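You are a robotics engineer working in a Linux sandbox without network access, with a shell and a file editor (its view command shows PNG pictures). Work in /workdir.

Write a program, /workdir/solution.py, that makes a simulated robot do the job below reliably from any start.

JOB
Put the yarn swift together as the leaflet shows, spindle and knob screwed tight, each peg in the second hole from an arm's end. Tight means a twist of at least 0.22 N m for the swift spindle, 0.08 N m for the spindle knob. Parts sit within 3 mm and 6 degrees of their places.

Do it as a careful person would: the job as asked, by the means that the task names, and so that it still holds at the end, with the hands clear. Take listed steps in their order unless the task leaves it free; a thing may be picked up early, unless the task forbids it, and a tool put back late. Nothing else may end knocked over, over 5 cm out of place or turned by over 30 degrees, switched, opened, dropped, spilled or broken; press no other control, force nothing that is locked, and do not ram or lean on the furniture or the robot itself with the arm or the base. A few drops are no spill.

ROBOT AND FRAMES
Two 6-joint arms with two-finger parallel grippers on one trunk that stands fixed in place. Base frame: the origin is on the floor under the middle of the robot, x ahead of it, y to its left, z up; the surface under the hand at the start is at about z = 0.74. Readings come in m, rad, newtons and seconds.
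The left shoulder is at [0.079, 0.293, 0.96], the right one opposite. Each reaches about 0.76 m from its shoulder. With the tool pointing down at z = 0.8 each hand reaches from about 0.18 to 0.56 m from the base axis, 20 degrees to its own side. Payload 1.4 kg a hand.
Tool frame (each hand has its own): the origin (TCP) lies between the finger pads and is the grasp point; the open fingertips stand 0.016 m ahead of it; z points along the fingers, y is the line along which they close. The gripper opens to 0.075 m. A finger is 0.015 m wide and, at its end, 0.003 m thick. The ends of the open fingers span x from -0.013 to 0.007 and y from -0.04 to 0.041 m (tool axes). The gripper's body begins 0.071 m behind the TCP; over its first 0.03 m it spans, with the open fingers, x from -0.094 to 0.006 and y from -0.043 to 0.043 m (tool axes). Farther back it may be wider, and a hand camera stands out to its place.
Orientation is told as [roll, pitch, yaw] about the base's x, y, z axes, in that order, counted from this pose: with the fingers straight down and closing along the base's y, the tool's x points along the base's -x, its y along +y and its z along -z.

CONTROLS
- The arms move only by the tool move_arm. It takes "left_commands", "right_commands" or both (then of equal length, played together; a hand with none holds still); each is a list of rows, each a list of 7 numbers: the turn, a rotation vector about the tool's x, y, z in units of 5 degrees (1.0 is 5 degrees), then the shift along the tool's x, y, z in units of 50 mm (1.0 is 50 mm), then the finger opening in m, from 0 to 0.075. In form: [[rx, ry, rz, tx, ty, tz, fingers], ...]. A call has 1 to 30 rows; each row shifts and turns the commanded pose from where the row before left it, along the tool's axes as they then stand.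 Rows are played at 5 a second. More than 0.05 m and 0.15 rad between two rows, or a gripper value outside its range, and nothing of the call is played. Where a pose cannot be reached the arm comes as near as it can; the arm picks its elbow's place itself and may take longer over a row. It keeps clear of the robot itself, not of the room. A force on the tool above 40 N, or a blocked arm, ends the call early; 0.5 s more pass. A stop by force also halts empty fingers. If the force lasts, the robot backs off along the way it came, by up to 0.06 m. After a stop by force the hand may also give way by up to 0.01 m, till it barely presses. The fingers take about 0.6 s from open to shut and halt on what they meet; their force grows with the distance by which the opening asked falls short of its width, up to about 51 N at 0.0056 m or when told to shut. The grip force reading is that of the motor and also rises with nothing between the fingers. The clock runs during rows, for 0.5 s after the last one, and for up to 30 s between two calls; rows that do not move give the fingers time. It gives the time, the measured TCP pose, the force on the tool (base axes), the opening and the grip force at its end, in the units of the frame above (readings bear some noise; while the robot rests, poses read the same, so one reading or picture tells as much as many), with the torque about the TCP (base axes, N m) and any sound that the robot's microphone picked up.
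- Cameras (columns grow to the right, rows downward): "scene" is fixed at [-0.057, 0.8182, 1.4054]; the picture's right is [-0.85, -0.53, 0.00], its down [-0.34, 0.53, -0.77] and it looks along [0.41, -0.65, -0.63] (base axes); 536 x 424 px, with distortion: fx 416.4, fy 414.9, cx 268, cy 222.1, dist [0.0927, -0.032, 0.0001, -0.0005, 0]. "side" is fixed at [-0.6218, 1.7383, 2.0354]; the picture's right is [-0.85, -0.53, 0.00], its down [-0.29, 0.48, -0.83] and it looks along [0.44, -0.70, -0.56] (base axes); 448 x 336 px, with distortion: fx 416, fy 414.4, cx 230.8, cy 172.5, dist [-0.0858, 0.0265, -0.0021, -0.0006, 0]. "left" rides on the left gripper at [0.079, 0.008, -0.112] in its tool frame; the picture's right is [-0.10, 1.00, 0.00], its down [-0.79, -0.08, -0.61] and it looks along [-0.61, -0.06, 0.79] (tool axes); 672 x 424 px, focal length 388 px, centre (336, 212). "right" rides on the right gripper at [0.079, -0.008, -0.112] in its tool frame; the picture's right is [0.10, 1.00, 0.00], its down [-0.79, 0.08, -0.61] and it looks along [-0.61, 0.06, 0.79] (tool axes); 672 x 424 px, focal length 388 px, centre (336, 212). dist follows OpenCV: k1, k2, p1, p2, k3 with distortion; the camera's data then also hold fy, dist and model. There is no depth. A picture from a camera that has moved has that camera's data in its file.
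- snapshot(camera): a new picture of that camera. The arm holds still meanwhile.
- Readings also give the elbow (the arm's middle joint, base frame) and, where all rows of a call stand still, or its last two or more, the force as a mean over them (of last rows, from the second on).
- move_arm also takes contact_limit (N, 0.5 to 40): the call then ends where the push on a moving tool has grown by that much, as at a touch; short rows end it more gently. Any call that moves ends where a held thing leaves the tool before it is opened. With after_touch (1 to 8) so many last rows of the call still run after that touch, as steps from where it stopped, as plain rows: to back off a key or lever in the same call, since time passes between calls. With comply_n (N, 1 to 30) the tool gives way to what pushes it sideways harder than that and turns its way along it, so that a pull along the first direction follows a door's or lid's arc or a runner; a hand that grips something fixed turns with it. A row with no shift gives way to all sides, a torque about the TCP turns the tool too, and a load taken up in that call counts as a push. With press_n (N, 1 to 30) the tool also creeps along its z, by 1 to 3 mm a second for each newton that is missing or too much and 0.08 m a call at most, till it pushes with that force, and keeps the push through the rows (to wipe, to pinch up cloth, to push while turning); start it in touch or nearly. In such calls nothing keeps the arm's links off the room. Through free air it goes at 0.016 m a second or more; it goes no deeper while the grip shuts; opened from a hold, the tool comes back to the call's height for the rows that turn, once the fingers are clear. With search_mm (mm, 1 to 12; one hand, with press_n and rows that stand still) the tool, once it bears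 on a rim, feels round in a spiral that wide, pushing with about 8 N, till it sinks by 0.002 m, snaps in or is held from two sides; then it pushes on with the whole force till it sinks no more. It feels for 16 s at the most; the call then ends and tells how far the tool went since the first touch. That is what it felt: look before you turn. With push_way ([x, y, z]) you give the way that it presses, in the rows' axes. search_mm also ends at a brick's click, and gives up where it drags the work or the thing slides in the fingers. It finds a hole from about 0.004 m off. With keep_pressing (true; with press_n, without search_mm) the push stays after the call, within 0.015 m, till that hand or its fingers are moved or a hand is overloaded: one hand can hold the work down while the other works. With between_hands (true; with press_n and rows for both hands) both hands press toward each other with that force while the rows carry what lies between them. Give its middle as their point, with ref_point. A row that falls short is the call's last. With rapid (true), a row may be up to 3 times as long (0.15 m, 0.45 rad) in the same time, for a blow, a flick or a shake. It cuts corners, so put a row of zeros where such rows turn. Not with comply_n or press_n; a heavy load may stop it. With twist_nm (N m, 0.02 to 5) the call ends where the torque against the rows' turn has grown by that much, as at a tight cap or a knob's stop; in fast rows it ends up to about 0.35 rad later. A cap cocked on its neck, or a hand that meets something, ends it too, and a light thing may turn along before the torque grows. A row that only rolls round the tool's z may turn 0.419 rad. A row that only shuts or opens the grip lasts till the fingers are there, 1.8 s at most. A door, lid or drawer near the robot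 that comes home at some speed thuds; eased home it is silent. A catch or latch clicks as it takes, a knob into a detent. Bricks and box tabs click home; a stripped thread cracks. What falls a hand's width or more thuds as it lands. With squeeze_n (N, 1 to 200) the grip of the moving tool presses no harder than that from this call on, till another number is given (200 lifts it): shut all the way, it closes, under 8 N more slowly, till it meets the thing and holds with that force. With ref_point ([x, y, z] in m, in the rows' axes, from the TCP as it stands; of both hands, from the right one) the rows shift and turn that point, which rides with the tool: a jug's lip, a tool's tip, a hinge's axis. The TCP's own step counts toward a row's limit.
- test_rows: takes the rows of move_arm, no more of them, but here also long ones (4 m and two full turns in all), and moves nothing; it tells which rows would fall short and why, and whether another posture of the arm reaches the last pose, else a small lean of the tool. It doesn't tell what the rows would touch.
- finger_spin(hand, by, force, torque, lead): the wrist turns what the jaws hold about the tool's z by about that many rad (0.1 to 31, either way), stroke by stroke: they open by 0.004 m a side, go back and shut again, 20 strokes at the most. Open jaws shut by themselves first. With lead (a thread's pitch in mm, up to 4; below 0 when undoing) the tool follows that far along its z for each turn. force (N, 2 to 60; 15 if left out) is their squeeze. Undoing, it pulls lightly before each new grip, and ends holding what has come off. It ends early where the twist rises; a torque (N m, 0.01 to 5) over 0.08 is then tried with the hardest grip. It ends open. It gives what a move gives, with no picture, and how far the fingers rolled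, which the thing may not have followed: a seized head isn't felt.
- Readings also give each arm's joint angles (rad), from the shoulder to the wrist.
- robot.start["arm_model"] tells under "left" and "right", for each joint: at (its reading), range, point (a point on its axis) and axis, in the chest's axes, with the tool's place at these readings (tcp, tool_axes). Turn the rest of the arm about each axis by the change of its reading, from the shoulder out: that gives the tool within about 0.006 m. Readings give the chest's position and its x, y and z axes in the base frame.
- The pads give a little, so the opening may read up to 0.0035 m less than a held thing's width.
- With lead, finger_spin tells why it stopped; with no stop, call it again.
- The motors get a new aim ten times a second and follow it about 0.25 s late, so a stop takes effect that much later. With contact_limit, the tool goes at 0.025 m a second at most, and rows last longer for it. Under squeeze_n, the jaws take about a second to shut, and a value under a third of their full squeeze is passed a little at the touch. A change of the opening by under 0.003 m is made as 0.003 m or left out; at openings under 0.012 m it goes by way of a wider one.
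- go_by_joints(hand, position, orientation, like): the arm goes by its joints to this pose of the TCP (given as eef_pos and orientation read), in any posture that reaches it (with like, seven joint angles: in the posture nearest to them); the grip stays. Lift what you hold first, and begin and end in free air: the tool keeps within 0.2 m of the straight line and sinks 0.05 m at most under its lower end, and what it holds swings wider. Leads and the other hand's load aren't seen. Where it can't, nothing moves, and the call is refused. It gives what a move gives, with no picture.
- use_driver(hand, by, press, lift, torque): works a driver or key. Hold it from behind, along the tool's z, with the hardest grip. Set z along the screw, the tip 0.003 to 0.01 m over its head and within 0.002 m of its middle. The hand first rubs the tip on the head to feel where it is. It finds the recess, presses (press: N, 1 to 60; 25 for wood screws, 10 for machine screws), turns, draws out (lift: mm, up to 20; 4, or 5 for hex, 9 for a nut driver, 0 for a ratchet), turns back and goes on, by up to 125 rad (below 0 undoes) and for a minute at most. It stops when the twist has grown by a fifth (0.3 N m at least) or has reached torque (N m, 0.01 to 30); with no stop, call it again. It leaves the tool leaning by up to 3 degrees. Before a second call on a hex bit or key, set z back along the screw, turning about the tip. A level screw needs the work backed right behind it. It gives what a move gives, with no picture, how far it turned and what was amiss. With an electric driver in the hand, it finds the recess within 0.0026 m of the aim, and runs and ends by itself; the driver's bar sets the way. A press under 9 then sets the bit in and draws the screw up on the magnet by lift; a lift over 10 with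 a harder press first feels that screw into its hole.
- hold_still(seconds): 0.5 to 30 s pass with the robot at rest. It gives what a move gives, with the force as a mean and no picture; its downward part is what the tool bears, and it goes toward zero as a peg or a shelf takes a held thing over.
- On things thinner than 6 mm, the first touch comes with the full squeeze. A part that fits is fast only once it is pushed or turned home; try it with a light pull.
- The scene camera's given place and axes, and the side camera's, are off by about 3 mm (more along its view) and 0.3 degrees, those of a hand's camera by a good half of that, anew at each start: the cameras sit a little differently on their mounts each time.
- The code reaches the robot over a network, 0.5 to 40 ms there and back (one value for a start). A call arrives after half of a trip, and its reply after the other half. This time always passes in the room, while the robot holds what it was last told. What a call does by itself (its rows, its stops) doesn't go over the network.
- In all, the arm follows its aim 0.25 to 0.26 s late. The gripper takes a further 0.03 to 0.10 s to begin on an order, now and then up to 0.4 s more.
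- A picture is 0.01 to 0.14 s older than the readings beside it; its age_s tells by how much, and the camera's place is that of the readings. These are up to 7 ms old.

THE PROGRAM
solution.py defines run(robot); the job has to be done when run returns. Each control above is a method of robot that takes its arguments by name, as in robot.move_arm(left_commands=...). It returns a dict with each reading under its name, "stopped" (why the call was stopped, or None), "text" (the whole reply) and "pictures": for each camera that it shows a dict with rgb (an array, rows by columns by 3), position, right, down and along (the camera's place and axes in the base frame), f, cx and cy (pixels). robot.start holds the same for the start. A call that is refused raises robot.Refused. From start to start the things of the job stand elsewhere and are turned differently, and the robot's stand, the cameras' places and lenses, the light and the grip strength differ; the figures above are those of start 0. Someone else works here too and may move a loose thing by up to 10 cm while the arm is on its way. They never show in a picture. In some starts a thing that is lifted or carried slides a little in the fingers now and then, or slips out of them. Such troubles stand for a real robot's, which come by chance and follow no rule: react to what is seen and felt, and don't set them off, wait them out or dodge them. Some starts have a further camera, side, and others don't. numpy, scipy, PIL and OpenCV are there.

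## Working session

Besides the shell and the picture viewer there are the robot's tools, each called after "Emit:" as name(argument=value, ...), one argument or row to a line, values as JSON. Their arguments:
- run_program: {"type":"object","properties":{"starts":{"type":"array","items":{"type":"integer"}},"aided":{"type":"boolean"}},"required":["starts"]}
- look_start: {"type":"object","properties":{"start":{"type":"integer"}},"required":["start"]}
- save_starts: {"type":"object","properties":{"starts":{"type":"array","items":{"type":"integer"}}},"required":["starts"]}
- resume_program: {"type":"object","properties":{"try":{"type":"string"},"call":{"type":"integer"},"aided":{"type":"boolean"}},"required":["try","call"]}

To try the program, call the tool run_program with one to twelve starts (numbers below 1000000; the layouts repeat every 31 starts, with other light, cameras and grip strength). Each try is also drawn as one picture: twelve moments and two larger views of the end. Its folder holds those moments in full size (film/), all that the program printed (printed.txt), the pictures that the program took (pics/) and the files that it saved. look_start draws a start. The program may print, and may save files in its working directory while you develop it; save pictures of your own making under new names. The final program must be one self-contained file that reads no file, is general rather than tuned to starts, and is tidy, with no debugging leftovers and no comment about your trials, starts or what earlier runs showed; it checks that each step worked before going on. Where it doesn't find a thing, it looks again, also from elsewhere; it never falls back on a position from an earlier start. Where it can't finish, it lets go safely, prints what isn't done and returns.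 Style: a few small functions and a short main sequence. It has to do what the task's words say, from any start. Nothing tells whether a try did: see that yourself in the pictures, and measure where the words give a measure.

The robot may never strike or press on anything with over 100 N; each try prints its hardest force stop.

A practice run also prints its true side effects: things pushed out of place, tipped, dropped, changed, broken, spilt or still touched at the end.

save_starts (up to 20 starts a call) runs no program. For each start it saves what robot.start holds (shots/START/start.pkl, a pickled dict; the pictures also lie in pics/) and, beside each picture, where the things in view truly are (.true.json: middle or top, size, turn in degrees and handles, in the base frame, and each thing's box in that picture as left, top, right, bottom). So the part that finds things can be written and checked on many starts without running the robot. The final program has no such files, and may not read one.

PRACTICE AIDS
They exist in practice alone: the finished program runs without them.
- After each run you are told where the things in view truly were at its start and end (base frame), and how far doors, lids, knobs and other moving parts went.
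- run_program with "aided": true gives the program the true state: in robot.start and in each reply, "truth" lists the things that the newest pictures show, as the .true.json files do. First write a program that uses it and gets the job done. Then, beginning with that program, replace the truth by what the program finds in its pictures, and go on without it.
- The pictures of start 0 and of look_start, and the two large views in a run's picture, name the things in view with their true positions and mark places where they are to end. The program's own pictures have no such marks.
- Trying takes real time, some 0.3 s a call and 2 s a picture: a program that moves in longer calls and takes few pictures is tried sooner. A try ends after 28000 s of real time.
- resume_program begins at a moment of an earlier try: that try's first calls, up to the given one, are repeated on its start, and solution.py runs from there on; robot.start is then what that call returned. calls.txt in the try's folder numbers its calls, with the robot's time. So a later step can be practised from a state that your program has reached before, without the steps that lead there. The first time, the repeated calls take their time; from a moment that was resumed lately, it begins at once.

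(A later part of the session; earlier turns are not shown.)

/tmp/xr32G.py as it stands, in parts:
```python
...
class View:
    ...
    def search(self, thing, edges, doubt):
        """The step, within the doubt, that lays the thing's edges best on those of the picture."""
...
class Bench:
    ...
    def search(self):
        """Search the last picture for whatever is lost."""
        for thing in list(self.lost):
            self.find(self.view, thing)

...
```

```bash
cd /workdir; cat src/i_steps.py
```

```text
# ---------------------------------------------------------------- looking round

LOOKOUTS = [np.array([x, y, TABLE]) for x in (0.27, 0.42, 0.57) for y in (-0.3, -0.05, 0.2, 0.45)]


def obstacles(bench, *but):
    return Relief([thing for thing in bench.things + [bench.stand] if thing not in but])


def park(bench, hand):
    aside = pose([0.17, 0.56 * hand.sign, 0.95], tool_at(1.15 * hand.sign, 0.1))
    if norm(hand.p - aside[:3, 3]) > 0.08:
        hand.lag = np.zeros(6)
        hand.play(route(hand, aside, obstacles(bench, hand.held)))


def travel(bench, hand, T):
    """Bring the tool to T, after getting the other hand out of the way."""
    park(bench, bench.hands[hand is bench.hands[0]])
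    hand.lag = np.zeros(6)
    hand.play(route(hand, T, obstacles(bench, hand.held)))


def look_at(bench, point):
    """Look at the point from above, if possible with an empty hand, and search that picture for whatever is lost."""
    best = (np.inf, None, None)
    for hand in bench.hands:
        sight = apply(hand.camera.local, 0.33 * unit([0, -0.22, 1]))
        turns = [tool_at(yaw, pitch) for yaw in TURNS for pitch in (-0.15, 0, 0.2)]
        poses = np.array([pose(point - R @ sight, R) for R in turns])
        relief = obstacles(bench, hand.held)
        total = cost(hand, poses, relief, OPEN) + 0.3 * np.abs(hand.joints(poses) - hand.joints(hand.T)).max(1)
        if hand.held:
            total += 5 + relief.crowding(poses @ hand.held.local, hand.held.shape.skin)
        if total.min() < best[0]:
            best = (total.min(), hand, poses[total.argmin()])
    _, hand, T = best
    if hand is None:
        return {}
    if not hand.held:
        hand.grip = OPEN
    travel(bench, hand, T)
    seen = bench.look(hand)
    bench.search()
    return seen


def scan(bench, picture):
    """Search a picture of the scene camera for the large things that are lost."""
    view = View(picture, bench.scene)
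    for thing in list(bench.lost):
        if thing.shape.radius > 0.1:
            bench.find(view, thing)


def locate(bench, thing):
    """If the thing is lost, look for it: where it was last, in the scene with the hands aside, then all over the table."""
    thing = thing.chain[-1]
    last = np.r_[thing.p[:2], TABLE]
    if thing in bench.lost and thing.p[2]:
        look_at(bench, last)
    if thing in bench.lost and is_bar(thing):
        for hand in bench.hands:
            park(bench, hand)
        scan(bench, bench.robot.snapshot(camera="scene")["pictures"]["scene"])
    points = sorted(LOOKOUTS, key=lambda point: norm(point - last))
    for point in points + [point + RANDOM.uniform([-0.05, 0.03, 0], [0.07, 0.15, 0]) for point in points]:
        if thing in bench.lost:
            look_at(bench, point)
    if thing in bench.lost:
        raise Trouble(f"the {thing.name} is nowhere to be seen")


def evidence(bench, thing, first, second):
    """By how many edges a look at the thing favours the first of two guesses at it, each a shape and a pose in its frame."""
    look_at(bench, thing.p + 0.02 * RANDOM.normal(size=3) * [1, 1, 0])
    doubt = 2 * bench.belief.doubt(thing, bench.view.camera) + LEEWAY
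    fits = [bench.view.fit(Thing(thing.name, shape, thing.T @ T), bench.around(thing), doubt) for shape, T in (first, second)]
    P('>> twins', thing.name, [f and (round(f.met, 2), f.count) for f in fits])  #D
    return sum(sign * found.count * (found.met - 0.5) for sign, found in zip((1, -1), fits) if all(fits))


def tell_apart(bench, kind, *shapes):
    """The two feet differ only in the side that their notch is on, and so do the two arms."""
    lower, upper = bench.parts["lower " + kind], bench.parts["upper " + kind]
    margin = 0
    for thing, sign in ((lower, 1), (upper, -1)) * 2:
        if abs(margin) < 12:
            margin += sign * evidence(bench, thing, *[(shape, pose()) for shape in shapes])
    for thing, name, shape in zip((lower, upper) if margin > 0 else (upper, lower), ("lower ", "upper "), shapes):
        thing.name, thing.shape = name + kind, shape
        bench.parts[thing.name] = thing


def survey(bench):
    """Find everything: large things in the scene picture, the rest with the hands' cameras."""
    scan(bench, bench.robot.start["pictures"]["scene"])
    for hand in bench.hands:
        bench.look(hand)
        bench.search()
    for name in ("block", "spindle"):
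        bench.forget(bench.parts[name])
        locate(bench, bench.parts[name])
        bench.turn_block(bench.view)
    for thing in bench.parts.values():
        locate(bench, thing)
    tell_apart(bench, "foot", LOWER_FOOT, UPPER_FOOT)
    tell_apart(bench, "arm", LOWER_ARM, UPPER_ARM)


def vouched(seen, thing):
    """Whether anything was seen of the thing and of all that stands with it."""
    return any(seen[other] for other in seen if other.chain[-1] is thing.chain[-1])


def must_see(bench, hand, thing):
    """Look, and make sure that the thing is where it should be."""
    seen = bench.look(hand)
    if seen.get(thing) is False and (thing.name == "peg" or not vouched(seen, thing)):
        bench.missed = thing if thing.name == "peg" else thing.chain[-1]
        raise Trouble(f"the {thing.name} is not where it was")
    return seen


def verify(bench, thing):
    """Have a good look at a thing that was missed. What is gone from there is lost, till it is found again."""
    seen = look_at(bench, thing.p) or {thing: False}
    near = [other for other in seen if seen[other] is False and norm(other.p - thing.p) < 0.1]
    for gone in {other.chain[-1] for other in near if not vouched(seen, other)}:
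        bench.forget(gone)
    if thing in near and thing.carrier and vouched(seen, thing):
        bench.forget(thing)
    bench.search()


# ---------------------------------------------------------------- taking parts and setting them down

def reach_for(bench, hand, thing, way):
    """Put the open fingers round the thing."""
    hand.grip = way.opening
    travel(bench, hand, before(grasp(thing, way)))
    must_see(bench, hand, thing)
    hand.settle(raised(grasp(thing, way), 0.028), 0.003)
    hand.trim()
    hand.go(raised(grasp(thing, way), 0.005), stride=0.012)
    must_see(bench, hand, thing)
    hand.settle(grasp(thing, way), 0.001, tries=2)


def close_on(bench, hand, thing, width):
    """Shut the fingers, which centres the thing between them and turns it flat against them."""
    hand.fingers(0)
    if abs(hand.opening - width) > 0.004:
        bench.shake(thing, 3)
        raise Trouble(f"the fingers have not closed on the {thing.name}")
    local = inv(hand.T) @ thing.T
    if is_bar(thing):
        local = moved(local, turn=swing(local[:3, 1], Y * np.sign(local[1, 1])))
    else:
        local = moved(local, turn=swing(local[:3, 2], unit(local[:3, 2] * [1, 0, 1])))
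    ahead = np.r_[unit(np.cross(hand.T[:3, 1], Z)) @ hand.T[:3, :3], 0, 0, 0]
    spread = np.vstack([np.diag([0.0007, 0.0007, 0.0007, 0.008, 0.02, 0.008]), 0.0015 * ahead])
    bench.belief.put(thing, moved(local, -Y * local[1, 3]), spread, hand)
    hand.held, hand.width = thing, hand.opening


def lift(hand, height):
    """Straight up at first, then on to that height as near to straight as the arm can."""
    top = within_reach(hand, hand.reading(moved(hand.T, Z * height + (overhang(hand.held) if hand.held else 0))))
    start = raised(hand.arm.read, min(height, 0.02))
    hand.play(line(hand.arm.read, start, 0.012) + line(start, top, 0.015))


def take(bench, hand, thing, way):
    hand.mishaps.append(grasp(thing, way))
    reach_for(bench, hand, thing, way)
    close_on(bench, hand, thing, way.width)
    lift(hand, 0.035)
    hand.mishaps.pop()
    bench.look(hand)


def let_go(bench, hand, carrier=None):
    thing, hand.held = hand.held, None
    hand.fingers(hand.opening + 0.014)
    bench.belief.hand_over(thing, carrier)
    bench.belief.loosen(thing, [0.001] * 3 + [0.01] * 3)


def withdraw(bench, hand):
    lift(hand, 0.045)
    return bench.look(hand)


def best_variant(bench, hand, goal, rise):
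    thing = hand.held
    costs = delivery(hand, thing, inv(thing.local), goal, rise, obstacles(bench, thing))
    if np.isinf(costs.min()):
        raise Trouble(f"the {thing.name} can't be brought to its place as it is held")
    return variants(thing, goal)[costs.argmin()]


def set_down(bench, hand, goal):
    """Put the held thing on the table."""
    thing = hand.held
    goal = best_variant(bench, hand, goal, 0.02)
    travel(bench, hand, raised(goal, 0.02) @ inv(thing.local))
    bench.look(hand)
    hand.trim()
    hand.go(raised(goal, -0.002) @ inv(thing.local), stride=0.007)
    let_go(bench, hand)
    bench.belief.put(thing, levelled(thing.T, rest_for(thing)), play(thing) * [3, 3, 2, 1.5, 1.5, 3])
    if withdraw(bench, hand).get(thing) is False:
        verify(bench, thing)


# ---------------------------------------------------------------- where to build, and where parts wait

# Half sizes of the rectangles about the site, along the lower foot and across it, that a waiting part has to keep out of.
FEET = [(0.16, 0.045), (0.055, 0.16)]
KEEP_OUT = {"lower foot": [], "upper foot": FEET[:1], "spindle": FEET, "ring": [(0.175, 0.06), (0.065, 0.175)], "lower arm": FEET,
            "upper arm": FEET + [(0.05, 0.225)], "knob": [(0.24, 0.055), (0.055, 0.24), (0.1, 0.1)], "peg": [(0.25, 0.25)]}
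CROSS = np.array([(a, b, -0.01) for k in np.linspace(-0.145, 0.145, 15) for w in (-0.03, 0.03) for a, b in ((k, w), (w, k))])
SWEEP = np.array([(r * np.cos(a), r * np.sin(a), 0.052) for r in (0.17, 0.204) for a in np.arange(0, 2 * np.pi, 0.08)])


def in_the_way(thing, poses):
    """For each of these poses in the site's frame, whether the thing would hinder the work from there."""
    points = np.abs(spread_out(poses, thing.shape.skin)[..., :2])
    return sum(((points < half).all(2).any(1) for half in KEEP_OUT[thing.name]), np.zeros(len(poses), bool))


def choose_site(bench):
    """A place for the lower foot: near both arms, with room for the swift to spin, and with few parts to clear away."""
    foot, loose = bench.parts["lower foot"], [thing for thing in bench.parts.values() if thing.name in KEEP_OUT]
    sites = np.array([levelled(foot.T, rest_for(foot))] + [
        pose((x, y, 0), rot(Z * yaw)) @ rest_for(foot)
        for x, y, yaw in itertools.product(np.arange(0.33, 0.48, 0.0125), np.arange(0.04, 0.36, 0.02), TURNS[:12])])
    relief, places = obstacles(bench, *loose), sites[:, :2, 3]
    total = relief.crowding(sites, SWEEP) + relief.crowding(sites, CROSS) + 50 * ~bench.on_table(sites, CROSS)
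    total += 100 * np.maximum(np.linalg.norm(places - shoulder(1)[:2], axis=1) - 0.4, 0)
    total += 25 * np.maximum(np.linalg.norm(places - shoulder(-1)[:2], axis=1) - 0.58, 0)
    total += sum((3 if is_bar(thing) else 2) * in_the_way(thing, np.linalg.inv(sites) @ thing.T) for thing in loose)
    total[0] -= 1.5
    P('>> site', total.min().round(1), total.argmin(), places[total.argmin()], round(np.degrees(heading(sites[total.argmin(), :3, 0]))))  #D
    return sites[total.argmin()]


def rest_for(thing):
    return KINDS[thing.name].rests[thing.name == "spindle"]


def rests(bench, thing, relief, count):
    """Some free places on the table where the thing can wait."""
    turned = np.array([pose(R=rot(Z * yaw)) @ rest_for(thing) for yaw in RANDOM.uniform(-np.pi, np.pi, 200)])
    poses = np.tile(turned, (80 if is_bar(thing) else 20, 1, 1))
    poses[:, :2, 3] += RANDOM.uniform([0.24, -0.35], [0.6, 0.6], (len(poses), 2))
    poses = poses[bench.on_table(poses, 1.1 * thing.shape.skin[::7])]
    poses = poses[~in_the_way(thing, inv(bench.site) @ poses)]
    crowding = relief.crowding(poses, thing.shape.skin)
    return poses[np.argsort(crowding, kind="stable")[:min(count, (crowding < 0.5).sum())]]


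def plan_relay(bench, thing, goal, rise):
    """The cheapest move to a free place from which the thing can go to the goal, if one is given: cost, hand, way, place."""
    relief, best = obstacles(bench, thing), (np.inf, None, None, None)
    options = pickups(bench.hands, thing, relief)
    for rest in rests(bench, thing, relief, 60) if options else ():
        total, hand, way = plan_move(options, thing, rest, 0.02, relief)
        if total < best[0]:
            there = Thing(thing.name, thing.shape, rest)
            onward = pickups(bench.hands, there, relief)
            total += plan_move(onward, there, rest if goal is None else goal, rise, relief)[0]
            best = min(best, (total, hand, way, rest), key=lambda plan: plan[0])
    P('PLAN relay', thing.name, '%.1f' % best[0], best[1] and (best[1].name, np.round(best[2], 3), best[3][:2, 3]))  #D
    return best


def hemmed_in(bench, thing):
    """Whether the thing is a bar that lies too near the robot's stand for a good grip."""
    if not is_bar(thing) or thing.p[0] > 0.25:
        return False
    grips = pickups(bench.hands, thing, obstacles(bench, thing))
    P('>> hemmed', thing.name, thing.p, min([value + near_stand(hand, grasp(thing, way), way.opening) for value, hand, way in grips], default=99))  #D
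    return all(value + near_stand(hand, grasp(thing, way), way.opening) > 5 for value, hand, way in grips)


def hooks(hand, thing, out):
    """Ways to hook the shut fingers behind a bar, beside its notch: cost, pose of the tool, and which end that pulls out."""
    _, half_width, half_height = thing.shape.skin.max(0)
    for offset, behind, turn, pitch, lean in itertools.product(
            (-0.11, -0.042, 0.042, 0.11), (0.014, 0.009), (-1.57, 1.57), (0, 0.3), (0.65, 0.8)):
        R = rot(np.cross(Z, out) * lean) @ tool_at(heading(out) + turn, pitch)
        tip = apply(thing.T, [offset, 0, half_height - 0.009]) - out * (half_width + behind)
        hook = pose(tip - 0.016 * R[:, 2], R)
        points = apply(hand.reading(moved(hook, 0.004 * out + 0.014 * Z)), hand_skin(0))
        overlap = np.max(0.176 - points[np.abs(points[:, 2] - 0.825) < 0.03, 0], initial=0)
        yield strain(hand, hook) + 400 * overlap + 15 * abs(offset) - 100 * behind + lean, hook, offset


def draw_out(bench, thing):
    """Pull a bar away from the robot's stand. It swings about its far end."""
    relief, out, options = obstacles(bench, thing), thing.T[:3, 1] * np.sign(thing.T[0, 1]), []
    for hand in bench.hands:
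        for (value, hook, offset), pull in itertools.product(hooks(hand, thing, out), (0.05, 0.035, 0.02)):
            pivot = thing.p - thing.T[:3, 0] * np.sign(offset) * thing.shape.radius
            pulled = moved(thing.T, turn=swing(hook[:3, 3] - pivot, hook[:3, 3] + out * pull - pivot) * Z, about=pivot)
            poses = np.array([moved(hook, 0.03 * (out + Z)), moved(hook, out * (pull + 0.012))])
            total = value + cost(hand, poses, relief, 0).sum() + relief.crowding(pulled[None], thing.shape.skin)[0]
            options.append((total - 50 * pull, hand, pulled, inv(thing.T) @ hook, *poses))
    total, hand, pulled, hold, waiting, end = min(options, key=lambda option: option[0])
    P('>> draw', thing.name, hand.name, total, hold[:3, 2:].T.round(3), gap(thing.T, pulled).round(3))  #D
    if total < LAST_RESORT:
        hand.fingers(0)
        travel(bench, hand, waiting)
        must_see(bench, hand, thing)
        hook = thing.T @ hold
        with contextlib.suppress(Trouble):
            hand.settle(moved(hook, 0.004 * out + 0.014 * Z), 0.003)
        with contextlib.suppress(Trouble):
            hand.go(hook, hook, stride=0.007)
        hand.go(end, end, stride=0.007)
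        thing.local = pulled
        find_again(bench, hand, thing)
    return total < LAST_RESORT


def topple(bench, thing):
    """Push a bar that stands on its edge over onto its underside. Its notch tells which side that is."""
    _, half_width, top = thing.shape.skin.max(0)
    other_way, margin = pose(Z * (top + thing.shape.skin[:, 2].min()), rot(Y * np.pi)), 5
    for _ in range(4):
        if abs(margin) < 12:
            margin += evidence(bench, thing, (thing.shape, pose()), (thing.shape, other_way))
    if margin < 0:
        thing.local = thing.local @ other_way
    relief, over, options = obstacles(bench, thing), -thing.T[:3, 2], []
    for hand, offset, turn, pitch in itertools.product(bench.hands, (-0.08, -0.04, 0.04, 0.08), (-1.57, 1.57), (0, 0.3, 0.6)):
        R = tool_at(heading(over) + turn, pitch)
        start = pose(apply(thing.T, [offset, 0, top + 0.013]) + Z * (half_width - 0.009) - 0.016 * R[:, 2], R)
        poses = np.array([before(start), start, moved(start, 0.045 * over)])
        options.append((cost(hand, poses, relief, 0).sum() + 15 * abs(offset), hand, inv(thing.T) @ start))
    total, hand, hold = min(options, key=lambda option: option[0])
    P('>> topple', thing.name, round(margin), hand.name, total, over.round(2))  #D
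    if np.isinf(total):
        raise Trouble(f"the {thing.name} can't be pushed over")
    hand.fingers(0)
    travel(bench, hand, before(thing.T @ hold))
    must_see(bench, hand, thing)
    hand.settle(raised(thing.T @ hold, 0.02), 0.003)
    hand.settle(thing.T @ hold, 0.002)
    hand.go(*[moved(thing.T @ hold, 0.045 * over)] * 2, stride=0.007)
    find_again(bench, hand, thing)


def find_again(bench, hand, thing):
    lift(hand, 0.06)
    bench.forget(thing)
    locate(bench, thing)


def free_up(bench, thing):
    """Find the thing; if need be, lay it flat and get it out from beside the robot's stand."""
    locate(bench, thing)
    for _ in range(4):
        if on_edge(thing):
            topple(bench, thing)
        elif not hemmed_in(bench, thing) or not draw_out(bench, thing):
            return


def put_aside(bench, thing, goal=None, rise=0.02, limit=np.inf):
    """Move the thing to a better place, if that can be done for less than the limit."""
    total, hand, way, rest = plan_relay(bench, thing, goal, rise)
    if total < limit:
        take(bench, hand, thing, way)
        set_down(bench, hand, rest)
    return total < limit


def empty(bench, hand):
    """Set down what the hand holds, at the easiest free place: as it should rest, else a little higher, else on end."""
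    thing = hand.held
    if thing is None:
        return
    relief = obstacles(bench, thing)
    places = rests(bench, thing, relief, 100)
    on_end = [pose((*place[:2, 3], TABLE - thing.shape.skin[:, 2].min())) for place in places if not is_bar(thing)]
    for goals in (places, [raised(place, 0.008) for place in places], on_end):
        costs = [delivery(hand, thing, inv(thing.local), goal, 0.02, relief).min() for goal in goals]
        if np.isfinite(costs).any():
            return set_down(bench, hand, goals[np.argmin(costs)])
    raise Trouble(f"there is no place to set the {thing.name} down")


def fetch(bench, thing, goal, rise):
    """Take the thing up so that it can go to the goal; if no one grasp does that well, move it to a better place first."""
    for hand in bench.hands:
        if hand.held is thing:
            if np.isfinite(delivery(hand, thing, inv(thing.local), goal, rise, obstacles(bench, thing)).min()):
                return hand
        empty(bench, hand)
    for relays in range(3):
        free_up(bench, thing)
        relief = obstacles(bench, thing)
        total, hand, way = plan_move(pickups(bench.hands, thing, relief), thing, goal, rise, relief)
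        P('PLAN', thing.name, '%.1f' % total, hand and hand.name, way and np.round(way, 3))  #D
        stays = thing.name in ("peg", "spindle") and not lies(thing)
        if total < 6 + 3 * relays or stays and hand or not put_aside(bench, thing, goal, rise, total - 1.5):
            break
    else:
        hand = None
    if hand is None:
        if bench.parts["lower arm"].carrier is bench.parts["spindle"]:
            turn_arms(bench, 0.8, 0.2)
        raise Trouble(f"the {thing.name} can't be brought to its place")
    take(bench, hand, thing, way)
    return hand


def askew(thing):
    return is_bar(thing) and thing.p[2] > rest_for(thing)[2, 3] + 0.0035


def lay_foot(bench):
    """Clear a site, and lay the lower foot there."""
    foot = bench.parts["lower foot"]
    for hand in bench.hands:
        empty(bench, hand)
    for thing in bench.parts.values():
        locate(bench, thing)
    bench.site = choose_site(bench)
    for thing in sorted(bench.parts.values(), key=lambda thing: (not askew(thing), thing.shape.radius)):
        if thing.name in KEEP_OUT and (askew(thing) or in_the_way(thing, inv(bench.site)[None] @ thing.T)[0]):
            free_up(bench, thing)
            if not put_aside(bench, thing):
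                look_at(bench, LOOKOUTS[RANDOM.integers(len(LOOKOUTS))])
                raise Trouble(f"the {thing.name} can't be cleared away")
    if norm(gap(foot.T, bench.site)) > 0.01:
        set_down(bench, fetch(bench, foot, bench.site, 0.02), bench.site)
    locate(bench, foot)
    if off_site(bench, 0.02):
        raise Trouble("the lower foot is not at its site")


def off_site(bench, margin):
    """Whether the lower foot is shifted or turned from its site by about that much."""
    foot = bench.parts["lower foot"]
    return norm(foot.p - bench.site[:3, 3]) + foot.shape.radius * abs(foot.T[:3, 0] @ bench.site[:3, 1]) / 2 > margin
```

```bash
cd /workdir; cat src/g_bench.py src/c_belief.py
```

```text
# ---------------------------------------------------------------- the bench: what is on it, and keeping track of that

class Kind(NamedTuple):
    """A kind of thing, and the patch of colour by which it is found."""
    shape: Shape
    colour: int
    patch: tuple  # its length and width
    rests: tuple  # the poses in which the thing may be, with the patch's middle over the origin


def flat(height):
    return pose(Z * (TABLE + height))


def on_side(height, shift=0.0, dip=0.0):
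    return pose((shift, 0, TABLE + height), rot(Y * (np.pi / 2 + dip)))


KINDS = {"leaflet": Kind(LEAFLET, WHITE, (0.02, 0.42), [pose((-0.01, 0, TABLE))]),
         "block": Kind(BLOCK, WOOD, (0.19, 0.11), [flat(0.015)]),
         "lower arm": Kind(ANY_ARM, WOOD, (0.4, 0.032), [flat(0.008)]),
         "upper arm": Kind(ANY_ARM, WOOD, (0.4, 0.032), [flat(0.008)]),
         "lower foot": Kind(ANY_FOOT, WOOD, (0.28, 0.044), [flat(0.012)]),
         "upper foot": Kind(ANY_FOOT, WOOD, (0.28, 0.044), [flat(0.012)]),
         "knob": Kind(KNOB, RED, (0.028, 0.028), [flat(0.0115)]),
         "ring": Kind(RING, WHITE, (0.024, 0.024), [flat(0.005)]),
         "spindle": Kind(SPINDLE, BROWN, (0.03, 0.03), [flat(0.055), on_side(0.017, 0.009), on_side(0.0162, 0.009, 0.3)]),
         "peg": Kind(PEG, BROWN, (0.09, 0.012), [on_side(0.0078 + top) for top in (0, 0.03, 0.082)])}
TURNS_TO_TRY = {"peg": (0, np.pi), "block": (0, np.pi), "lower foot": (0, np.pi / 2)}
PEG_HOLES = [pose((x, y, 0.05)) for x in (0.015, 0.07) for y in (-0.028, 0.028)]

# How things tend to move on their carriers: on the table, in the fingers, on their seats, and the arms on the ring.
SLIDE = np.array([0.001, 0.001, 0.0001, 0.001, 0.001, 0.01])
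SLIP = np.array([0.001, 0.0001, 0.001, 0.004, 0.02, 0.002])
RATTLE = np.array([0.0002, 0.0002, 0.0005, 0.004, 0.004, 0.002])
SPIN = np.array([0.0001, 0.0001, 0.0002, 0.006, 0.006, 0.02])
ROCK = np.array([0, 0, 0, 0.02, 0.02, 0])


def play(thing):
    if thing.carrier is None:
        return SLIDE * ([1, 1, 1, 20, 20, 4] if lies(thing) else 1)
    return SLIP if isinstance(thing.carrier, Hand) else SPIN if thing.name == "lower arm" else RATTLE


def is_bar(thing):
    return thing.shape.radius > 0.12


def lies(thing):
    return abs(thing.T[2, 2]) < 0.6


def on_edge(thing):
    return is_bar(thing) and lies(thing)


def patches(plan, size):
    """The likeliest few places and yaws of a patch of that size, in a plan that is 1 on its colour and -1 on the table."""
    yaws = np.arange(-18, 18) * np.pi / 36 if size[0] != size[1] else [0]
    span = np.arange(-(n := int(max(size) / 2 / STEP) + 9), n + 1) * STEP
    x, y = np.meshgrid(span, span, indexing="ij")
    scores = []
    for c, s in zip(np.cos(yaws), np.sin(yaws)):
        beyond = np.maximum(np.abs(c * x + s * y) - size[0] / 2, np.abs(c * y - s * x) - size[1] / 2)
        inside, around = (cv2.filter2D(plan, -1, part / part.sum(), borderType=cv2.BORDER_CONSTANT)
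                          for part in (beyond < 0, np.abs(beyond - 0.018) < 0.007))
        scores.append((inside > 0.35) * (inside - around))
    best, which = np.max(scores, 0), np.argmax(scores, 0)
    for _ in range(3):
        cell = np.unravel_index(best.argmax(), best.shape)
        if best[cell] > 0.6:
            yield pose((*PLAN[cell], 0), rot(Z * yaws[which[cell]]))
        best[np.linalg.norm(PLAN - PLAN[cell], axis=2) < 0.02 + max(size) / 4] = 0


def levelled(T, rest):
    """The pose nearest to T in which a thing rests like that."""
    axis = 2 if abs(rest[2, 2]) < 0.6 else 0
    return pose((*T[:2, 3], rest[2, 3]), rot(Z * heading(T[:3, axis])) @ rest[:3, :3])


def propped(T, shape, eye):
    """Poses in which a bar that looks as if it lay flat at T may lie partly on something else."""
    ends = apply(T, np.outer((-1, 1), X) * shape.radius)
    for rises, roll in (((5, 5), 0.2), ((5, 5), -0.2), ((0, 28), 0), ((28, 0), 0), ((0, 55), 0), ((55, 0), 0), ((20, 20), 0)):
        a, b = ends + (eye - ends) * np.array(rises)[:, None] / 1000 / (eye - ends)[:, 2:]
        along, across = unit(b - a), unit(np.cross(Z, b - a))
        yield pose((a + b) / 2, rot(along * roll) @ np.column_stack([along, across, np.cross(along, across)]))


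def holes_on(view, arm, others, found):
    """An arm's holes repeat, so it may be believed to lie some holes off. Move it by those if it then fits far better."""
    along = np.r_[0.006 * arm.T[:3, 0], 0, 0, 0]
    for holes in (1, -1, 5, -5, 2, -2):
        slide = pose(0.04 * holes * X)
        better = view.fit(Thing(arm.name, arm.shape, found.T @ slide), others, 4 * LEEWAY + np.outer(along, along))
        if better and better.quality > found.quality + 0.3 and (abs(holes) == 1 or better.quality > 0.9 and better.count > 35):
            P('>> holes on', holes, arm.name, round(found.quality, 2), round(better.quality, 2))  #D
            arm.local = arm.local @ slide
            return better
    return found


class Bench:
    """The hands, the things on the table, and what the cameras have told about them."""

    def __init__(self, robot):
        self.robot, self.belief, self.view = robot, Belief(), None
        self.hands = [Hand(robot, side, self.belief) for side in ("left", "right")]
        self.parts = {name: self.belief.enter(Thing(name, kind.shape), SLIDE) for name, kind in KINDS.items() if name != "peg"}
        self.pegs = [self.belief.enter(Thing("peg", PEG, hole, self.parts["block"]), 3 * RATTLE) for hole in PEG_HOLES]
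        self.stand, self.lost = Thing("stand", STAND), list(self.parts.values())
        self.table, self.site, self.missed = np.zeros(PLAN.shape[:2], np.uint8), None, None
        self.scene = Thing("camera", local=stated_pose(robot.start["pictures"]["scene"]))
        self.belief.enter(self.scene, [0.004] * 3 + [0.005] * 3)
        for hand in self.hands:
            view = View(robot.start["pictures"][hand.name], hand.camera)
            self.sight(view, Thing("fingers", finger_outline(hand.sign), carrier=hand), [])

    @property
    def things(self):
        """All things whose place is known."""
        return [thing for thing in [*self.parts.values(), *self.pegs] if thing.chain[-1] not in self.lost]

    def around(self, thing):
        return [other for other in self.things + self.hands + [self.stand] if other is not thing]

    def forget(self, thing):
        self.belief.hand_over(thing, None)
        self.lost += [thing] * (thing not in self.lost)

    def shake(self, thing, size):
        """The thing, or whatever it stands on, may have moved."""
        for link in thing.chain:
            if link.name in KINDS:
                self.belief.loosen(link, play(link) * size)

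    def sight(self, view, thing, others):
        """Fit the thing to the picture. True if it is seen, False if it is not where it should be, None if hidden."""
        found = view.fit(thing, others, 2 * self.belief.doubt(thing, view.camera) + LEEWAY)
        if found is None:
            return None
        if found.quality < 0.8:
            known = self.belief.P.copy()
            self.shake(thing, 3)
            again = view.fit(thing, others, 2 * self.belief.doubt(thing, view.camera) + LEEWAY)
            found, self.belief.P = again if again and again.quality > found.quality + 0.1 else found, known
        if found.quality < 0.7 and thing.name.endswith("arm") and thing.carrier is None:
            found = holes_on(view, thing, others, found)
        for size in (0.5, 1, 2, 4, 0) if found.quality > 0.55 + min(12 * norm(found.T[:3, 3] - thing.p), 0.25) else ():
            if self.belief.surprise(thing, view.camera, found.T, found.information) < 12:
                self.belief.observe(thing, view.camera, found.T, found.information)
                return True
            self.belief.loosen(view.camera.carrier, WOBBLE * min(size, 1))
            self.shake(thing, size)
        return False

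    def align(self, view):
        """While an arm's error is still large, lay the edges of all things together on its picture."""
        middle = Thing("middle", local=pose(apply(view.camera.T, 0.35 * Z)))
        for _ in range(2):
            doubt, edges = self.belief.doubt(middle, view.camera), []
            for thing in self.things:
                edges.append(view.edges(thing, self.around(thing)))
                edges[-1][0][:, :3] = apply(thing.T, edges[-1][0][:, :3]) - middle.p
            if np.trace(doubt[:3, :3]) > 0.012 ** 2 and sum(len(rows) for rows, _, _ in edges) > 80:
                step = view.search(middle, [np.concatenate(part) for part in zip(*edges)], doubt)
                self.belief.observe(middle, view.camera, moved(middle.T, step[:3], step[3:]), 4 * np.linalg.inv(doubt))

    def follow(self, view, arm):
        """The mounted arms spin freely: try this one at every turn."""
        lower = self.parts["lower arm"]
        start, best = lower.local, (0.75, None)
        for turn in np.arange(-7, 8) * (0.11 if self.parts["upper arm"].carrier is lower else 0.21):
            lower.local = moved(start, turn=Z * turn)
            doubt = 2 * self.belief.doubt(arm, view.camera) + LEEWAY + np.diag([0] * 5 + [0.003])
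            found = view.fit(arm, self.around(arm), doubt)
            if found and found.count > 60 and found.quality > best[0]:
                best = (found.quality, moved(lower.local, turn=Z * gap(arm.T, found.T)[5]))
        lower.local = start if best[1] is None else best[1]
        self.belief.loosen(lower, SPIN)

    def turn_block(self, view):
        """The block looks the same both ways round: turn it if more of its pegs are then where they should be."""
        block, counts = self.parts["block"], []
        ways = [block.local, block.local @ pose(R=rot(Z * np.pi))]
        for block.local in ways:
            fits = [view.fit(peg, self.around(peg), 2 * self.belief.doubt(peg, view.camera) + LEEWAY) for peg in self.pegs]
            counts.append(sum(found.quality > 0.7 and found.count > 25 for found in fits if found))
        P('>> turn block', counts)  #D
        block.local = ways[int(counts[1] > counts[0] + 1)]

    def regain(self, hand, trials):
        """The held thing may have moved between the pads: try it at these poses there, and keep one that fits far better."""
        thing, start, fits = hand.held, hand.held.local, []
        doubt = LEEWAY + both(hand.T) @ np.diag((2 * SLIP) ** 2) @ both(hand.T).T
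        for thing.local in [*trials, start]:
            fits.append(self.view.fit(thing, self.around(thing), doubt))
        best = max([found for found in fits if found and found.count > 40], key=lambda found: found.quality, default=None)
        P('>> regain', thing.name, fits[-1] and round(fits[-1].quality, 2), best and (round(best.quality, 2), best.count, gap(thing.T, best.T).round(3).tolist()))  #D
        if best and best.quality > max(fits[-1].quality + 0.35 if fits[-1] else 0, 0.65):
            self.belief.put(thing, inv(hand.T) @ best.T, SLIP, hand)

    def look(self, hand):
        """Take a picture with this hand, and fit all known things to it."""
        self.view = view = hand.picture()
        lower, block, seen = self.parts["lower arm"], self.parts["block"], {}
        if hand.held:
            self.belief.loosen(hand.held, SLIP * 0.3)
        if lower.carrier is self.parts["spindle"]:
            self.belief.loosen(lower, SPIN * 0.5)
        if not hand.aligned:
            self.align(view)
        shown = {thing: len(view.edges(thing, [hand])[0]) for thing in self.things if thing.name != "leaflet"}
        for again in (False, True):
            for thing in sorted(shown, key=shown.get, reverse=True):
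                if shown[thing] and seen.get(thing, False) is False:
                    if again and shown[thing] > 100 and is_bar(thing) and self.parts["spindle"] in thing.chain:
                        self.follow(view, thing)
                    seen[thing] = self.sight(view, thing, self.around(thing))
            if not again and all(peg.carrier is block for peg in self.pegs) and False in map(seen.get, self.pegs):
                self.turn_block(view)
        hand.aligned |= sum(map(bool, seen.values())) > 1
        return seen

    def candidates(self, view, colours, thing):
        """Poses at which the picture has the thing's colour and no known thing accounts for it; each with its rest, if any."""
        kind, fallen = KINDS[thing.name], is_bar(thing) and thing.p[2] and view.camera is not self.scene
        image = colours[..., kind.colour] - colours[..., BLUE]
        for other in self.things:
            for _, corners in other.shape.hulls if KINDS[other.name].colour == kind.colour else ():
                pixels = view.project(apply(other.T, corners)).clip(-999, 1999).astype(np.int32)
                cv2.fillConvexPoly(image, cv2.convexHull(pixels), 0)
        if thing.name in ("peg", "spindle") and thing.p[2] and not lies(thing):
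            yield thing.T, pose(Z * thing.p[2])
        relief = Relief(self.things)
        for rest in kind.rests:
            turns = TURNS_TO_TRY.get(thing.name, [0] if rest[2, 2] > 0.6 else np.arange(12) * np.pi / 6)
            for place, turn in itertools.product(patches(view.from_above(image, rest[2, 3]), kind.patch), turns):
                if thing.name != "peg" or relief.bears(place @ rest, thing.shape.skin):
                    yield place @ pose(R=rot(Z * turn)) @ rest, rest
                if fallen and not turn:
                    yield from ((T, None) for T in propped(place @ rest, thing.shape, view.camera.p))
        if fallen:
            rest = on_side(kind.patch[1] / 2) @ pose(R=rot(Z * np.pi / 2))
            places = patches(view.from_above(image, rest[2, 3]), (0.02, kind.patch[0]))
            for place, slide, turn in itertools.product(places, (0, -0.028, 0.028), (0, np.pi)):
                yield place @ pose(Y * slide, rot(Z * turn)) @ rest, rest

    def find(self, view, thing):
        """Search the whole picture for a lost thing. The pegs tell which way round their block is."""
        colours, last, best = view.colours(), thing.local, (0.7, None)
        self.table |= view.from_above(colours[..., BLUE], TABLE) > 0.9
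        riders = [other for other in [*self.parts.values(), *self.pegs] if thing in other.chain[1:]]
        for thing.local, rest in self.candidates(view, colours, thing):
            spread = np.diag([0.007, 0.007, 0.001] + ([0.04, 0.04, 0.15] if lies(thing) and not is_bar(thing) else [0.005, 0.005, 0.04]))
            if rest is None:
                spread = np.diag([0.01, 0.007, 0.005, 0.1, 0.04, 0.04]) @ both(thing.T).T
            level = np.diag([0, 0, 1, 1, 1, 0])
            doubt = level @ self.belief.doubt(Thing("place", local=thing.T), view.camera) @ level + spread.T @ spread
            found = view.fit(thing, self.around(thing) + riders, doubt)
            if found and found.count > 20 and found.quality > 0.7 and eigh(found.information[:2, :2])[0][0] > 0.005 ** -2:
                score, lowest = found.quality - 0.08 * on_edge(thing), apply(found.T, thing.shape.skin)[:, 2].min()
                if rest is None:
                    score -= 0.08 + 15 * min(abs(lowest - TABLE), 0.006)
                if riders and thing.name == "block":
                    pegs = [apply(found.T @ peg.local, Z * z) for peg in riders for z in (-0.02, 0, 0.02)]
                    score += sample(colours[..., BROWN], view.project(np.array(pegs))).mean()
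                elif riders:
                    score += abs(found.T[:3, 0] @ last[:3, 0]) / 2
                P('      cand', thing.name, rest is None, round(found.quality, 2), found.count, found.T[:3, 3].round(3).tolist(), np.degrees(found.T[2, :2]).round(1))  #D
                best = max(best, (score, found, rest, spread), key=lambda entry: entry[0])
        thing.local = last
        if best[1]:
            _, found, rest, spread = best
            self.belief.put(thing, found.T if rest is None else levelled(found.T, rest), spread * [10, 10, 0.3, 1, 1, 5])
            self.belief.observe(thing, view.camera, found.T, found.information)
            self.lost.remove(thing)

    def search(self):
        """Search the last picture for whatever is lost."""
        for thing in list(self.lost):
            self.find(self.view, thing)

    def on_table(self, poses, points):
        """For each pose, whether all these points are over what was seen of the table's top."""
        top = cv2.morphologyEx(np.pad(self.table, 30), cv2.MORPH_CLOSE, np.ones((45, 45), np.uint8))[30:-30, 30:-30]
        cells = np.round((spread_out(poses, points)[..., :2] - PLAN[0, 0]) / STEP).astype(int).clip(0, np.array(top.shape) - 1)
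        return top[cells[..., 0], cells[..., 1]].all(1)

# ---------------------------------------------------------------- where things are believed to be

class Thing:
    """Something with a pose. It stands in the room, or it rides on a carrier: a hand or another part."""

    def __init__(self, name, shape=None, local=np.eye(4), carrier=None):
        self.name, self.shape, self.local, self.carrier = name, shape, local, carrier
        self.slot = None

    @property
    def T(self):
        return self.carrier.T @ self.local if self.carrier else self.local

    @property
    def p(self):
        return self.T[:3, 3]

    @property
    def chain(self):
        """The thing, its carrier, and so on."""
        return [self] + (self.carrier.chain if self.carrier else [])

    def nudge(self, step):
        self.local = moved(self.local, step[:3], step[3:])

    def own_slope(self):
        return both(self.carrier.T if self.carrier else np.eye(3))


ROOM = Thing("room")


def both(T):
    """T's axes, for a shift and a turn together."""
    return np.kron(np.eye(2), T[:3, :3])


def lever(arm):
    """Carries a small shift and turn over to a point at that arm."""
    return np.block([[np.eye(3), np.cross(arm, np.eye(3))], [np.zeros((3, 3)), np.eye(3)]])


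class Belief:
    """One Kalman filter for the errors of the arms, the cameras and the parts."""

    def __init__(self):
        self.P, self.members = np.zeros((0, 0)), []

    def enter(self, thing, spread):
        thing.slot = slice(len(self.P), len(self.P) + len(spread))
        self.P = block_diag(self.P, np.diag(np.square(spread)))
        self.members.append(thing)
        return thing

    def slope(self, thing, other=None):
        """How the thing's pose, as seen from the other, follows the estimated numbers."""
        H = lever(thing.p - thing.carrier.p) @ self.slope(thing.carrier) if thing.carrier else np.zeros((6, len(self.P)))
        if thing.slot:
            H[:, thing.slot] += thing.own_slope()
        return H - lever(thing.p - other.p) @ self.slope(other) if other else H

    def doubt(self, thing, other):
        G = self.slope(thing, other)
        return G @ self.P @ G.T

    def loosen(self, thing, spread, keep=1.0):
        """Add doubt about the thing's pose on its carrier, keeping that share of what was known."""
        self.P[thing.slot] *= keep
        self.P[:, thing.slot] *= keep
        spread = np.diag(spread) if np.ndim(spread) == 1 else np.asarray(spread)
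        self.P[thing.slot, thing.slot] += spread.T @ spread

    def put(self, thing, local, spread, carrier=None):
        thing.local, thing.carrier = local, carrier
        self.loosen(thing, spread, keep=0.0)

    def hand_over(self, thing, carrier):
        """From now on the thing rides on this carrier, or on none."""
        base, F = carrier or ROOM, np.eye(len(self.P))
        F[thing.slot] = both(base.T).T @ self.slope(thing, base)
        self.P = F @ self.P @ F.T
        thing.local, thing.carrier = inv(base.T) @ thing.T, carrier

    def surprise(self, thing, other, T, information):
        """How unlikely it is that the thing is found at T: the square of that many standard deviations."""
        step = gap(thing.T, T)
        return step @ np.linalg.solve(np.eye(6) + information @ self.doubt(thing, other), information @ step)

    def observe(self, thing, other, T, information):
        """Take in that the thing is at T, as seen from the other."""
        S = self.doubt(thing, other)
        step = S @ np.linalg.solve(np.eye(6) + information @ S, information @ gap(thing.T, T))
        wanted = inv(other.T) @ moved(thing.T, step[:3], step[3:])
        for _ in range(3):
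            G = self.slope(thing, other)
            S = G @ self.P @ G.T + 1e-10 * np.eye(6)
            step = self.P @ G.T @ np.linalg.solve(S, gap(thing.T, other.T @ wanted))
            for member in self.members:
                member.nudge(step[member.slot])
        self.P -= self.P @ G.T @ np.linalg.solve(np.eye(6) + information @ S, information) @ G @ self.P
        self.P = (self.P + self.P.T) / 2

    def pin(self, thing, other, local, spread):
        """Take in that the thing has this pose on the other, within a spread along the other's axes."""
        self.observe(thing, other, other.T @ local, both(other.T) @ np.diag(1 / np.square(spread)) @ both(other.T).T)
```

```bash
cd /workdir; cat src/f_hand.py
```

```text
# ---------------------------------------------------------------- hands

OPEN = 0.075
BUMP = 11.0  # N, more than the joints' friction shows in free air
ARM_ERRORS = [0.03] * 5 + [0.07] + [0.03] * 4 + [0.006] * 3 + [0.012] * 2 + [0.005] * 3
WOBBLE = np.array([0.0006] * 3 + [0.0026] * 3)
MOST_LAG = np.array([0.01] * 3 + [0.04] * 3)


class Arm(Thing):
    """The tool's pose by its reading, with the joints' offsets and sag and the errors of the base and the tool."""

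    def __init__(self, sign):
        super().__init__("arm", local=np.zeros(len(ARM_ERRORS)))
        self.sign, self.read, self.cache = sign, None, None

    def true(self, read, errors=None):
        e = self.local if errors is None else errors
        q = inverse(self.sign, read)
        T, joints = forward(self.sign, q)
        out = np.array([np.cos(q[0]), -self.sign * np.sin(q[0]), 0])
        load = np.r_[(joints[:3] - T[:3, 3]) @ out, (joints[3] - T[:3, 3]) @ np.cross(Z, out)]
        T = forward(self.sign, q + e[:6] + np.r_[0, e[6:10] * load, 0])[0] @ inv(T) @ read @ pose(e[15:])
        return moved(T, e[10:13], np.r_[e[13:15], 0], shoulder(self.sign))

    def note(self, read):
        self.read, self.cache = read, {}

    @property
    def T(self):
        if "T" not in self.cache:
            self.cache["T"] = self.true(self.read)
        return self.cache["T"]

    def nudge(self, step):
        self.local = self.local + step
        self.cache.pop("T", None)

    def own_slope(self):
        if "slope" not in self.cache:
            steps = self.local + 1e-5 * np.eye(len(self.local))
            self.cache["slope"] = np.column_stack([gap(self.T, self.true(self.read, e)) / 1e-5 for e in steps])
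        return self.cache["slope"]


def line(A, B, stride, turn=0.14):
    """The poses of the rows that lead straight from A to B."""
    d = gap(A, B)
    count = int(np.ceil(max(norm(d[:3]) / stride, norm(d[3:]) / min(turn, 9 * stride), 1e-3)))
    return [between(A, B, (i + 1) / count) for i in range(count)]


class Trouble(Exception):
    """A step did not go as planned."""


class Hand(Thing):
    """A gripper with its camera. It is told true poses, and works out the readings that go with them."""

    def __init__(self, robot, side, belief):
        self.robot, self.belief, self.sign = robot, belief, 1 if side == "left" else -1
        self.arm = belief.enter(Arm(self.sign), ARM_ERRORS)
        super().__init__(side, carrier=self.arm)
        belief.enter(self, WOBBLE)
        self.grip, self.held, self.width, self.aligned, self.mishaps = OPEN, None, 0, False, []
        self.note(robot.start)
        self.command, self.lag = self.arm.read, np.zeros(6)
        mount = inv(self.arm.read) @ stated_pose(robot.start["pictures"][side])
        self.camera = belief.enter(Thing("camera", local=mount, carrier=self), [0.002] * 3 + [0.003] * 3)

    def note(self, reply):
        R = Rotation.from_euler("xyz", reply[self.name + "_orientation"]).as_matrix() @ DOWN
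        read = pose(reply[self.name + "_eef_pos"], R)
        if self.arm.read is not None:
            keep = np.exp(-norm(gap(self.arm.read, read) * [8, 8, 8, 2, 2, 2]) - 0.02)
            self.local = between(np.eye(4), self.local, keep)
            self.belief.loosen(self, WOBBLE * np.sqrt(1 - keep ** 2), keep)
            self.belief.loosen(self.arm, np.multiply(ARM_ERRORS, 0.02 * np.sqrt(1 - keep)))
        self.arm.note(read)
        self.reply, self.force = reply, np.array(reply[self.name + "_contact_force"])
        self.opening = reply[self.name + "_opening"]
        self.shape = gripper(round(self.opening * 500) * 2)

    def picture(self):
        return View(self.robot.snapshot(camera=self.name)["pictures"][self.name], self.camera)

    def reading(self, T):
        """The reading at which the tool truly is at T."""
        read = T
        for _ in range(4):
            d = gap(self.arm.true(read) @ self.local, T)
            read = moved(read, d[:3], d[3:])
        return read

    def pushing(self, T, force, point):
        """The command under which the tool, held at T, pushes with that force at that point."""
        return sprung(self.sign, self.reading(T), np.r_[force, np.cross(point - T[:3, 3], force)])

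    def joints(self, poses):
        """The joint readings, roughly, for true poses of the tool."""
        return inverse(self.sign, poses) - self.arm.local[:6]

    def play(self, path, grip=None, **options):
        """Set the fingers if a grip is given; then go through these readings, one a row, commanding ahead by the lag."""
        aims = [self.command]
        if grip is not None:
            self.grip, aims = grip, aims * 2
        for T in path:
            wanted = moved(T, self.lag[:3], self.lag[3:])
            aim = clamped(self.sign, wanted)
            if norm(gap(aim, wanted)[:3]) > 0.02:
                raise Trouble(f"the {self.name} arm does not reach that far")
            aims += line(aims[-1], aim, 0.049, 0.44 if "rapid" in options else 0.14)
        for first in range(0, len(aims) - 1, 30):
            part = aims[first:first + 31]
            steps = [inv(A) @ B for A, B in zip(part, part[1:])]
            rows = [[*map(float, np.r_[np.degrees(rotvec(d)) / 5, d[:3, 3] / 0.05]), self.grip] for d in steps]
            self.note(self.robot.move_arm(**{self.name + "_commands": rows}, **options))
            self.command = part[-1]
            stopped = self.reply["stopped"]
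            if stopped or "out of reach" in self.reply["text"] or norm(gap(self.command, self.arm.read)[:3]) > 0.06:
                self.rest()
                raise Trouble(f"the {self.name} arm was stopped: {stopped or 'it fell short'}")
            if self.slipped:
                raise Trouble(f"the {self.held.name} has slipped")

    @property
    def slipped(self):
        return self.held and abs(self.opening - self.width) > 0.003

    def rest(self):
        """Take the load off the arm: its command becomes the pose that it has."""
        here = {"position": "_eef_pos", "orientation": "_orientation", "like": "_joint angles"}
        self.command, self.lag = self.arm.read, np.zeros(6)
        with contextlib.suppress(self.robot.Refused):
            self.note(self.robot.go_by_joints(hand=self.name, **{key: self.reply[self.name + v] for key, v in here.items()}))

    def trim(self):
        """Make up, from now on, for what friction and load keep the tool behind its command in free air."""
        self.lag = np.clip(gap(self.arm.read, self.command), -MOST_LAG, MOST_LAG)

    def go(self, *poses, stride=0.02):
        path = [self.arm.read]
        for T in poses:
            path += line(path[-1], self.reading(T), stride)
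        self.play(path[1:])

    def settle(self, T, within, tries=3):
        """Go to T in free air, and correct till it is that near."""
        for _ in range(tries):
            d = gap(self.T, T)
            if max(norm(d[:2]), abs(d[2]) / 2, norm(d[3:]) / 12) < within:
                break
            if norm(self.force) > BUMP:
                raise Trouble(f"the {self.name} hand has met something")
            self.trim()
            self.go(T)

    def fingers(self, opening):
        self.grip = float(np.clip(opening, 0, OPEN))
        self.play([self.arm.read])
```

```bash
cd /workdir; cat > /tmp/tw.py <<'E'
import glob,re
for d in sorted(glob.glob('runs/05[01]_start*')):
    out=[];tot=0;prev=0;first=None;res=None;hres=None;n=0
    for line in open(d+'/log.txt'):
        if '>> screw' in line:
            tot=0;prev=0;first=None;res=None;n=0;span=line.split()[-1][:4]
        m=re.search(r'>> twist (\S+) (\S+) (\S+) (\S+)',line)
        if m:
            aim,ang,tw,h=map(float,m.groups());n+=1
            if first is None:first=h
            tot+= ang-prev if ang>prev-0.05 and aim>paim else ang if n>1 else 0 if False else ang if True else 0
            prev=ang;paim=aim
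            if tw>0.2 and res is None:res=(round(tot,1),h,n)
        else:
            pass
        if n==0: paim=-1
        if 'tight' in line and n:
            out.append((span,first,res,n));n=0
    print(d[-4:],out)
E
python3 /tmp/tw.py; grep -n "twist\|screw" runs/051_start1126/log.txt | tail -32 | cut -c1-110
```

```text
1112 [('3.92', 6.6, (37.6, 0.0, 59), 65), ('3.92', 6.3, (34.3, 0.2, 50), 51)]
1113 [('3.92', 6.6, (37.7, 0.4, 40), 47), ('3.92', 5.8, (34.5, -0.0, 70), 71)]
1114 [('3.92', 7.1, (37.6, 0.8, 29), 35), ('3.92', 6.4, (34.7, 0.3, 43), 45)]
1115 [('3.66', 6.5, (37.7, 0.0, 56), 59), ('3.92', 6.3, (34.2, 0.1, 50), 51)]
1116 [('3.66', 6.8, (37.6, 0.1, 51), 57), ('3.66', 5.4, (34.2, -0.1, 89), 91)]
1117 [('3.92', 7.1, (37.7, 0.6, 29), 33), ('3.92', 6.5, (34.4, 0.5, 40), 41)]
1118 [('3.92', 6.6, (37.7, 0.3, 47), 56), ('3.92', 6.3, (34.5, 0.3, 49), 50)]
1119 [('3.66', 7.1, (37.6, 0.6, 37), 42), ('3.66', 5.5, (34.8, 0.0, 73), 74)]
1120 [('3.92', 7.5, (38.0, 0.4, 39), 43), ('3.92', 6.1, (34.2, -0.0, 61), 62)]
1121 [('3.66', 6.8, (38.0, -0.0, 65), 69), ('3.66', 6.8, (34.4, 0.8, 32), 33)]
1122 [('3.66', 6.2, (37.6, 0.0, 56), 60), ('3.66', 6.3, (34.5, 0.0, 58), 59)]
1123 [('3.92', 6.5, (37.6, 0.6, 39), 48), ('3.92', 6.2, (34.3, 0.2, 52), 53)]
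1124 [('3.92', 6.7, (37.8, 0.4, 43), 47), ('3.66', 6.8, (34.3, 0.7, 37), 39)]
1125 [('3.66', 6.4, (37.8, 0.0, 58), 62), ('3.66', 6.3, (34.1, 0.1, 54), 55)]
1126 [('3.92', 6.5, (37.6, 0.0, 61), 70), ('3.92', 10.1, (35.1, 3.3, 9), 10), ('3.92', 2.2, (3.9, 2.2, 1), 2)]
1127 [('3.66', 6.5, (37.6, 0.4, 45), 53), ('3.66', 6.5, (34.2, 0.6, 37), 38)]
1128 [('3.92', 6.4, (37.6, 0.3, 50), 55), ('3.92', 6.3, (33.8, 0.5, 42), 53)]
1129 [('3.92', 7.1, (37.8, 0.4, 45), 49), ('3.92', 6.2, (34.3, 0.1, 53), 54)]
1130 [('3.92', 7.1, (37.7, 0.3, 47), 51), ('3.92', 6.3, (34.3, 0.4, 43), 47)]
1131 [('3.66', 6.6, (37.6, 0.0, 62), 66), ('3.66', 7.1, (34.3, 0.7, 34), 35)]
1132 [('3.92', 7.1, (37.6, 0.5, 39), 44), ('1.04', 6.6, (34.4, 0.2, 70), 70)]
1133 [('3.92', 7.0, (37.7, 0.1, 48), 53), ('3.92', 6.3, (34.4, 0.4, 42), 44)]
1134 [('3.92', 6.3, (37.7, 0.0, 63), 70), ('3.92', 6.8, (34.3, 0.5, 41), 42)]
1135 [('3.92', 7.2, (37.7, 0.5, 40), 44), ('3.92', 6.5, (34.3, 0.4, 43), 45)]
297:>> twist 1.68 1.67 0.03 0.0 [-2.1 -0.6  2.7] 0.7813
299:>> twist 1.82 1.8 0.11 0.0 [ 0.5 -1.9  4.3] 0.7815
301:>> twist 1.96 1.95 0.01 0.0 [-1.6  0.7  3.1] 0.7817
303:>> twist 2.1 2.09 0.04 0.0 [-0.2 -1.   4.3] 0.782
305:>> twist 2.24 2.22 0.08 0.0 [0.7 0.  2.9] 0.7822
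307:>> twist 2.38 2.36 0.17 0.0 [-1.4 -1.4  5. ] 0.7822
309:>> twist 2.42 2.38 0.2 0.0 [ 0.  -1.2  8.4] 0.7814
311:>> twist 2.46 2.41 0.31 0.0 [ 2.4 -1.5 12. ] 0.7809
313:>> twist 2.5 2.45 0.42 0.0 [ 2.4 -0.6 14. ] 0.7809
315:>> twist 2.54 2.48 0.56 0.0 [ 3.6 -0.4 12.4] 0.7811
321:>> twist 0.04 0.01 0.28 -0.0 [-1.5 -2.4 12.3] 0.7801
323:>> twist 0.08 0.04 0.41 -0.0 [-2.3 -1.7 10.1] 0.78
325:>> twist 0.12 0.08 0.31 -0.0 [-1.6 -1.7 10.7] 0.7797
327:>> twist 0.16 0.13 0.34 -0.0 [-1.6 -1.7 10.3] 0.7795
329:>> twist 0.2 0.19 0.14 -0.0 [-0.4 -0.6 11.6] 0.7789
331:>> twist 0.24 0.22 0.29 -0.0 [-1.9 -0.6 12.5] 0.7789
333:>> twist 0.28 0.24 0.37 -0.0 [-1.3 -1.  10. ] 0.7789
515:>> screw left 0 3.926990816987241
525:>> twist 3.93 3.9 0.02 10.1 [0.2 2.6 1.7] 0.8532
531:>> twist 3.93 3.9 0.04 8.8 [0.3 0.5 1.4] 0.8526
537:>> twist 3.93 3.9 0.04 7.9 [-3.5  2.8  2.3] 0.8517
543:>> twist 3.93 3.9 0.03 7.2 [-0.1  0.6  3.3] 0.8509
549:>> twist 3.93 3.9 0.05 6.4 [0.1 0.2 2. ] 0.8509
555:>> twist 3.93 3.9 0.04 5.6 [-1.   1.9  4.4] 0.8491
561:>> twist 3.93 3.9 0.02 4.9 [-1.1  1.3  3.4] 0.8494
567:>> twist 3.93 3.9 0.0 4.1 [ 0.  -0.1  0.5] 0.8492
573:>> twist 3.93 3.86 0.69 3.3 [-0.9  0.7  3.3] 0.8471
579:>> twist 0.04 -0.01 0.34 3.2 [-2.9 -1.1  0. ] 0.8452
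585:TROUBLE screw the knob is tight, but not on its seat
589:>> screw left 0 3.926990816987241
597:>> twist 3.93 3.86 0.52 2.2 [ 2.8 -0.4  1.3] 0.8454
603:>> twist 0.04 0.02 0.33 2.3 [-2.8  0.7  1. ] 0.8454
```

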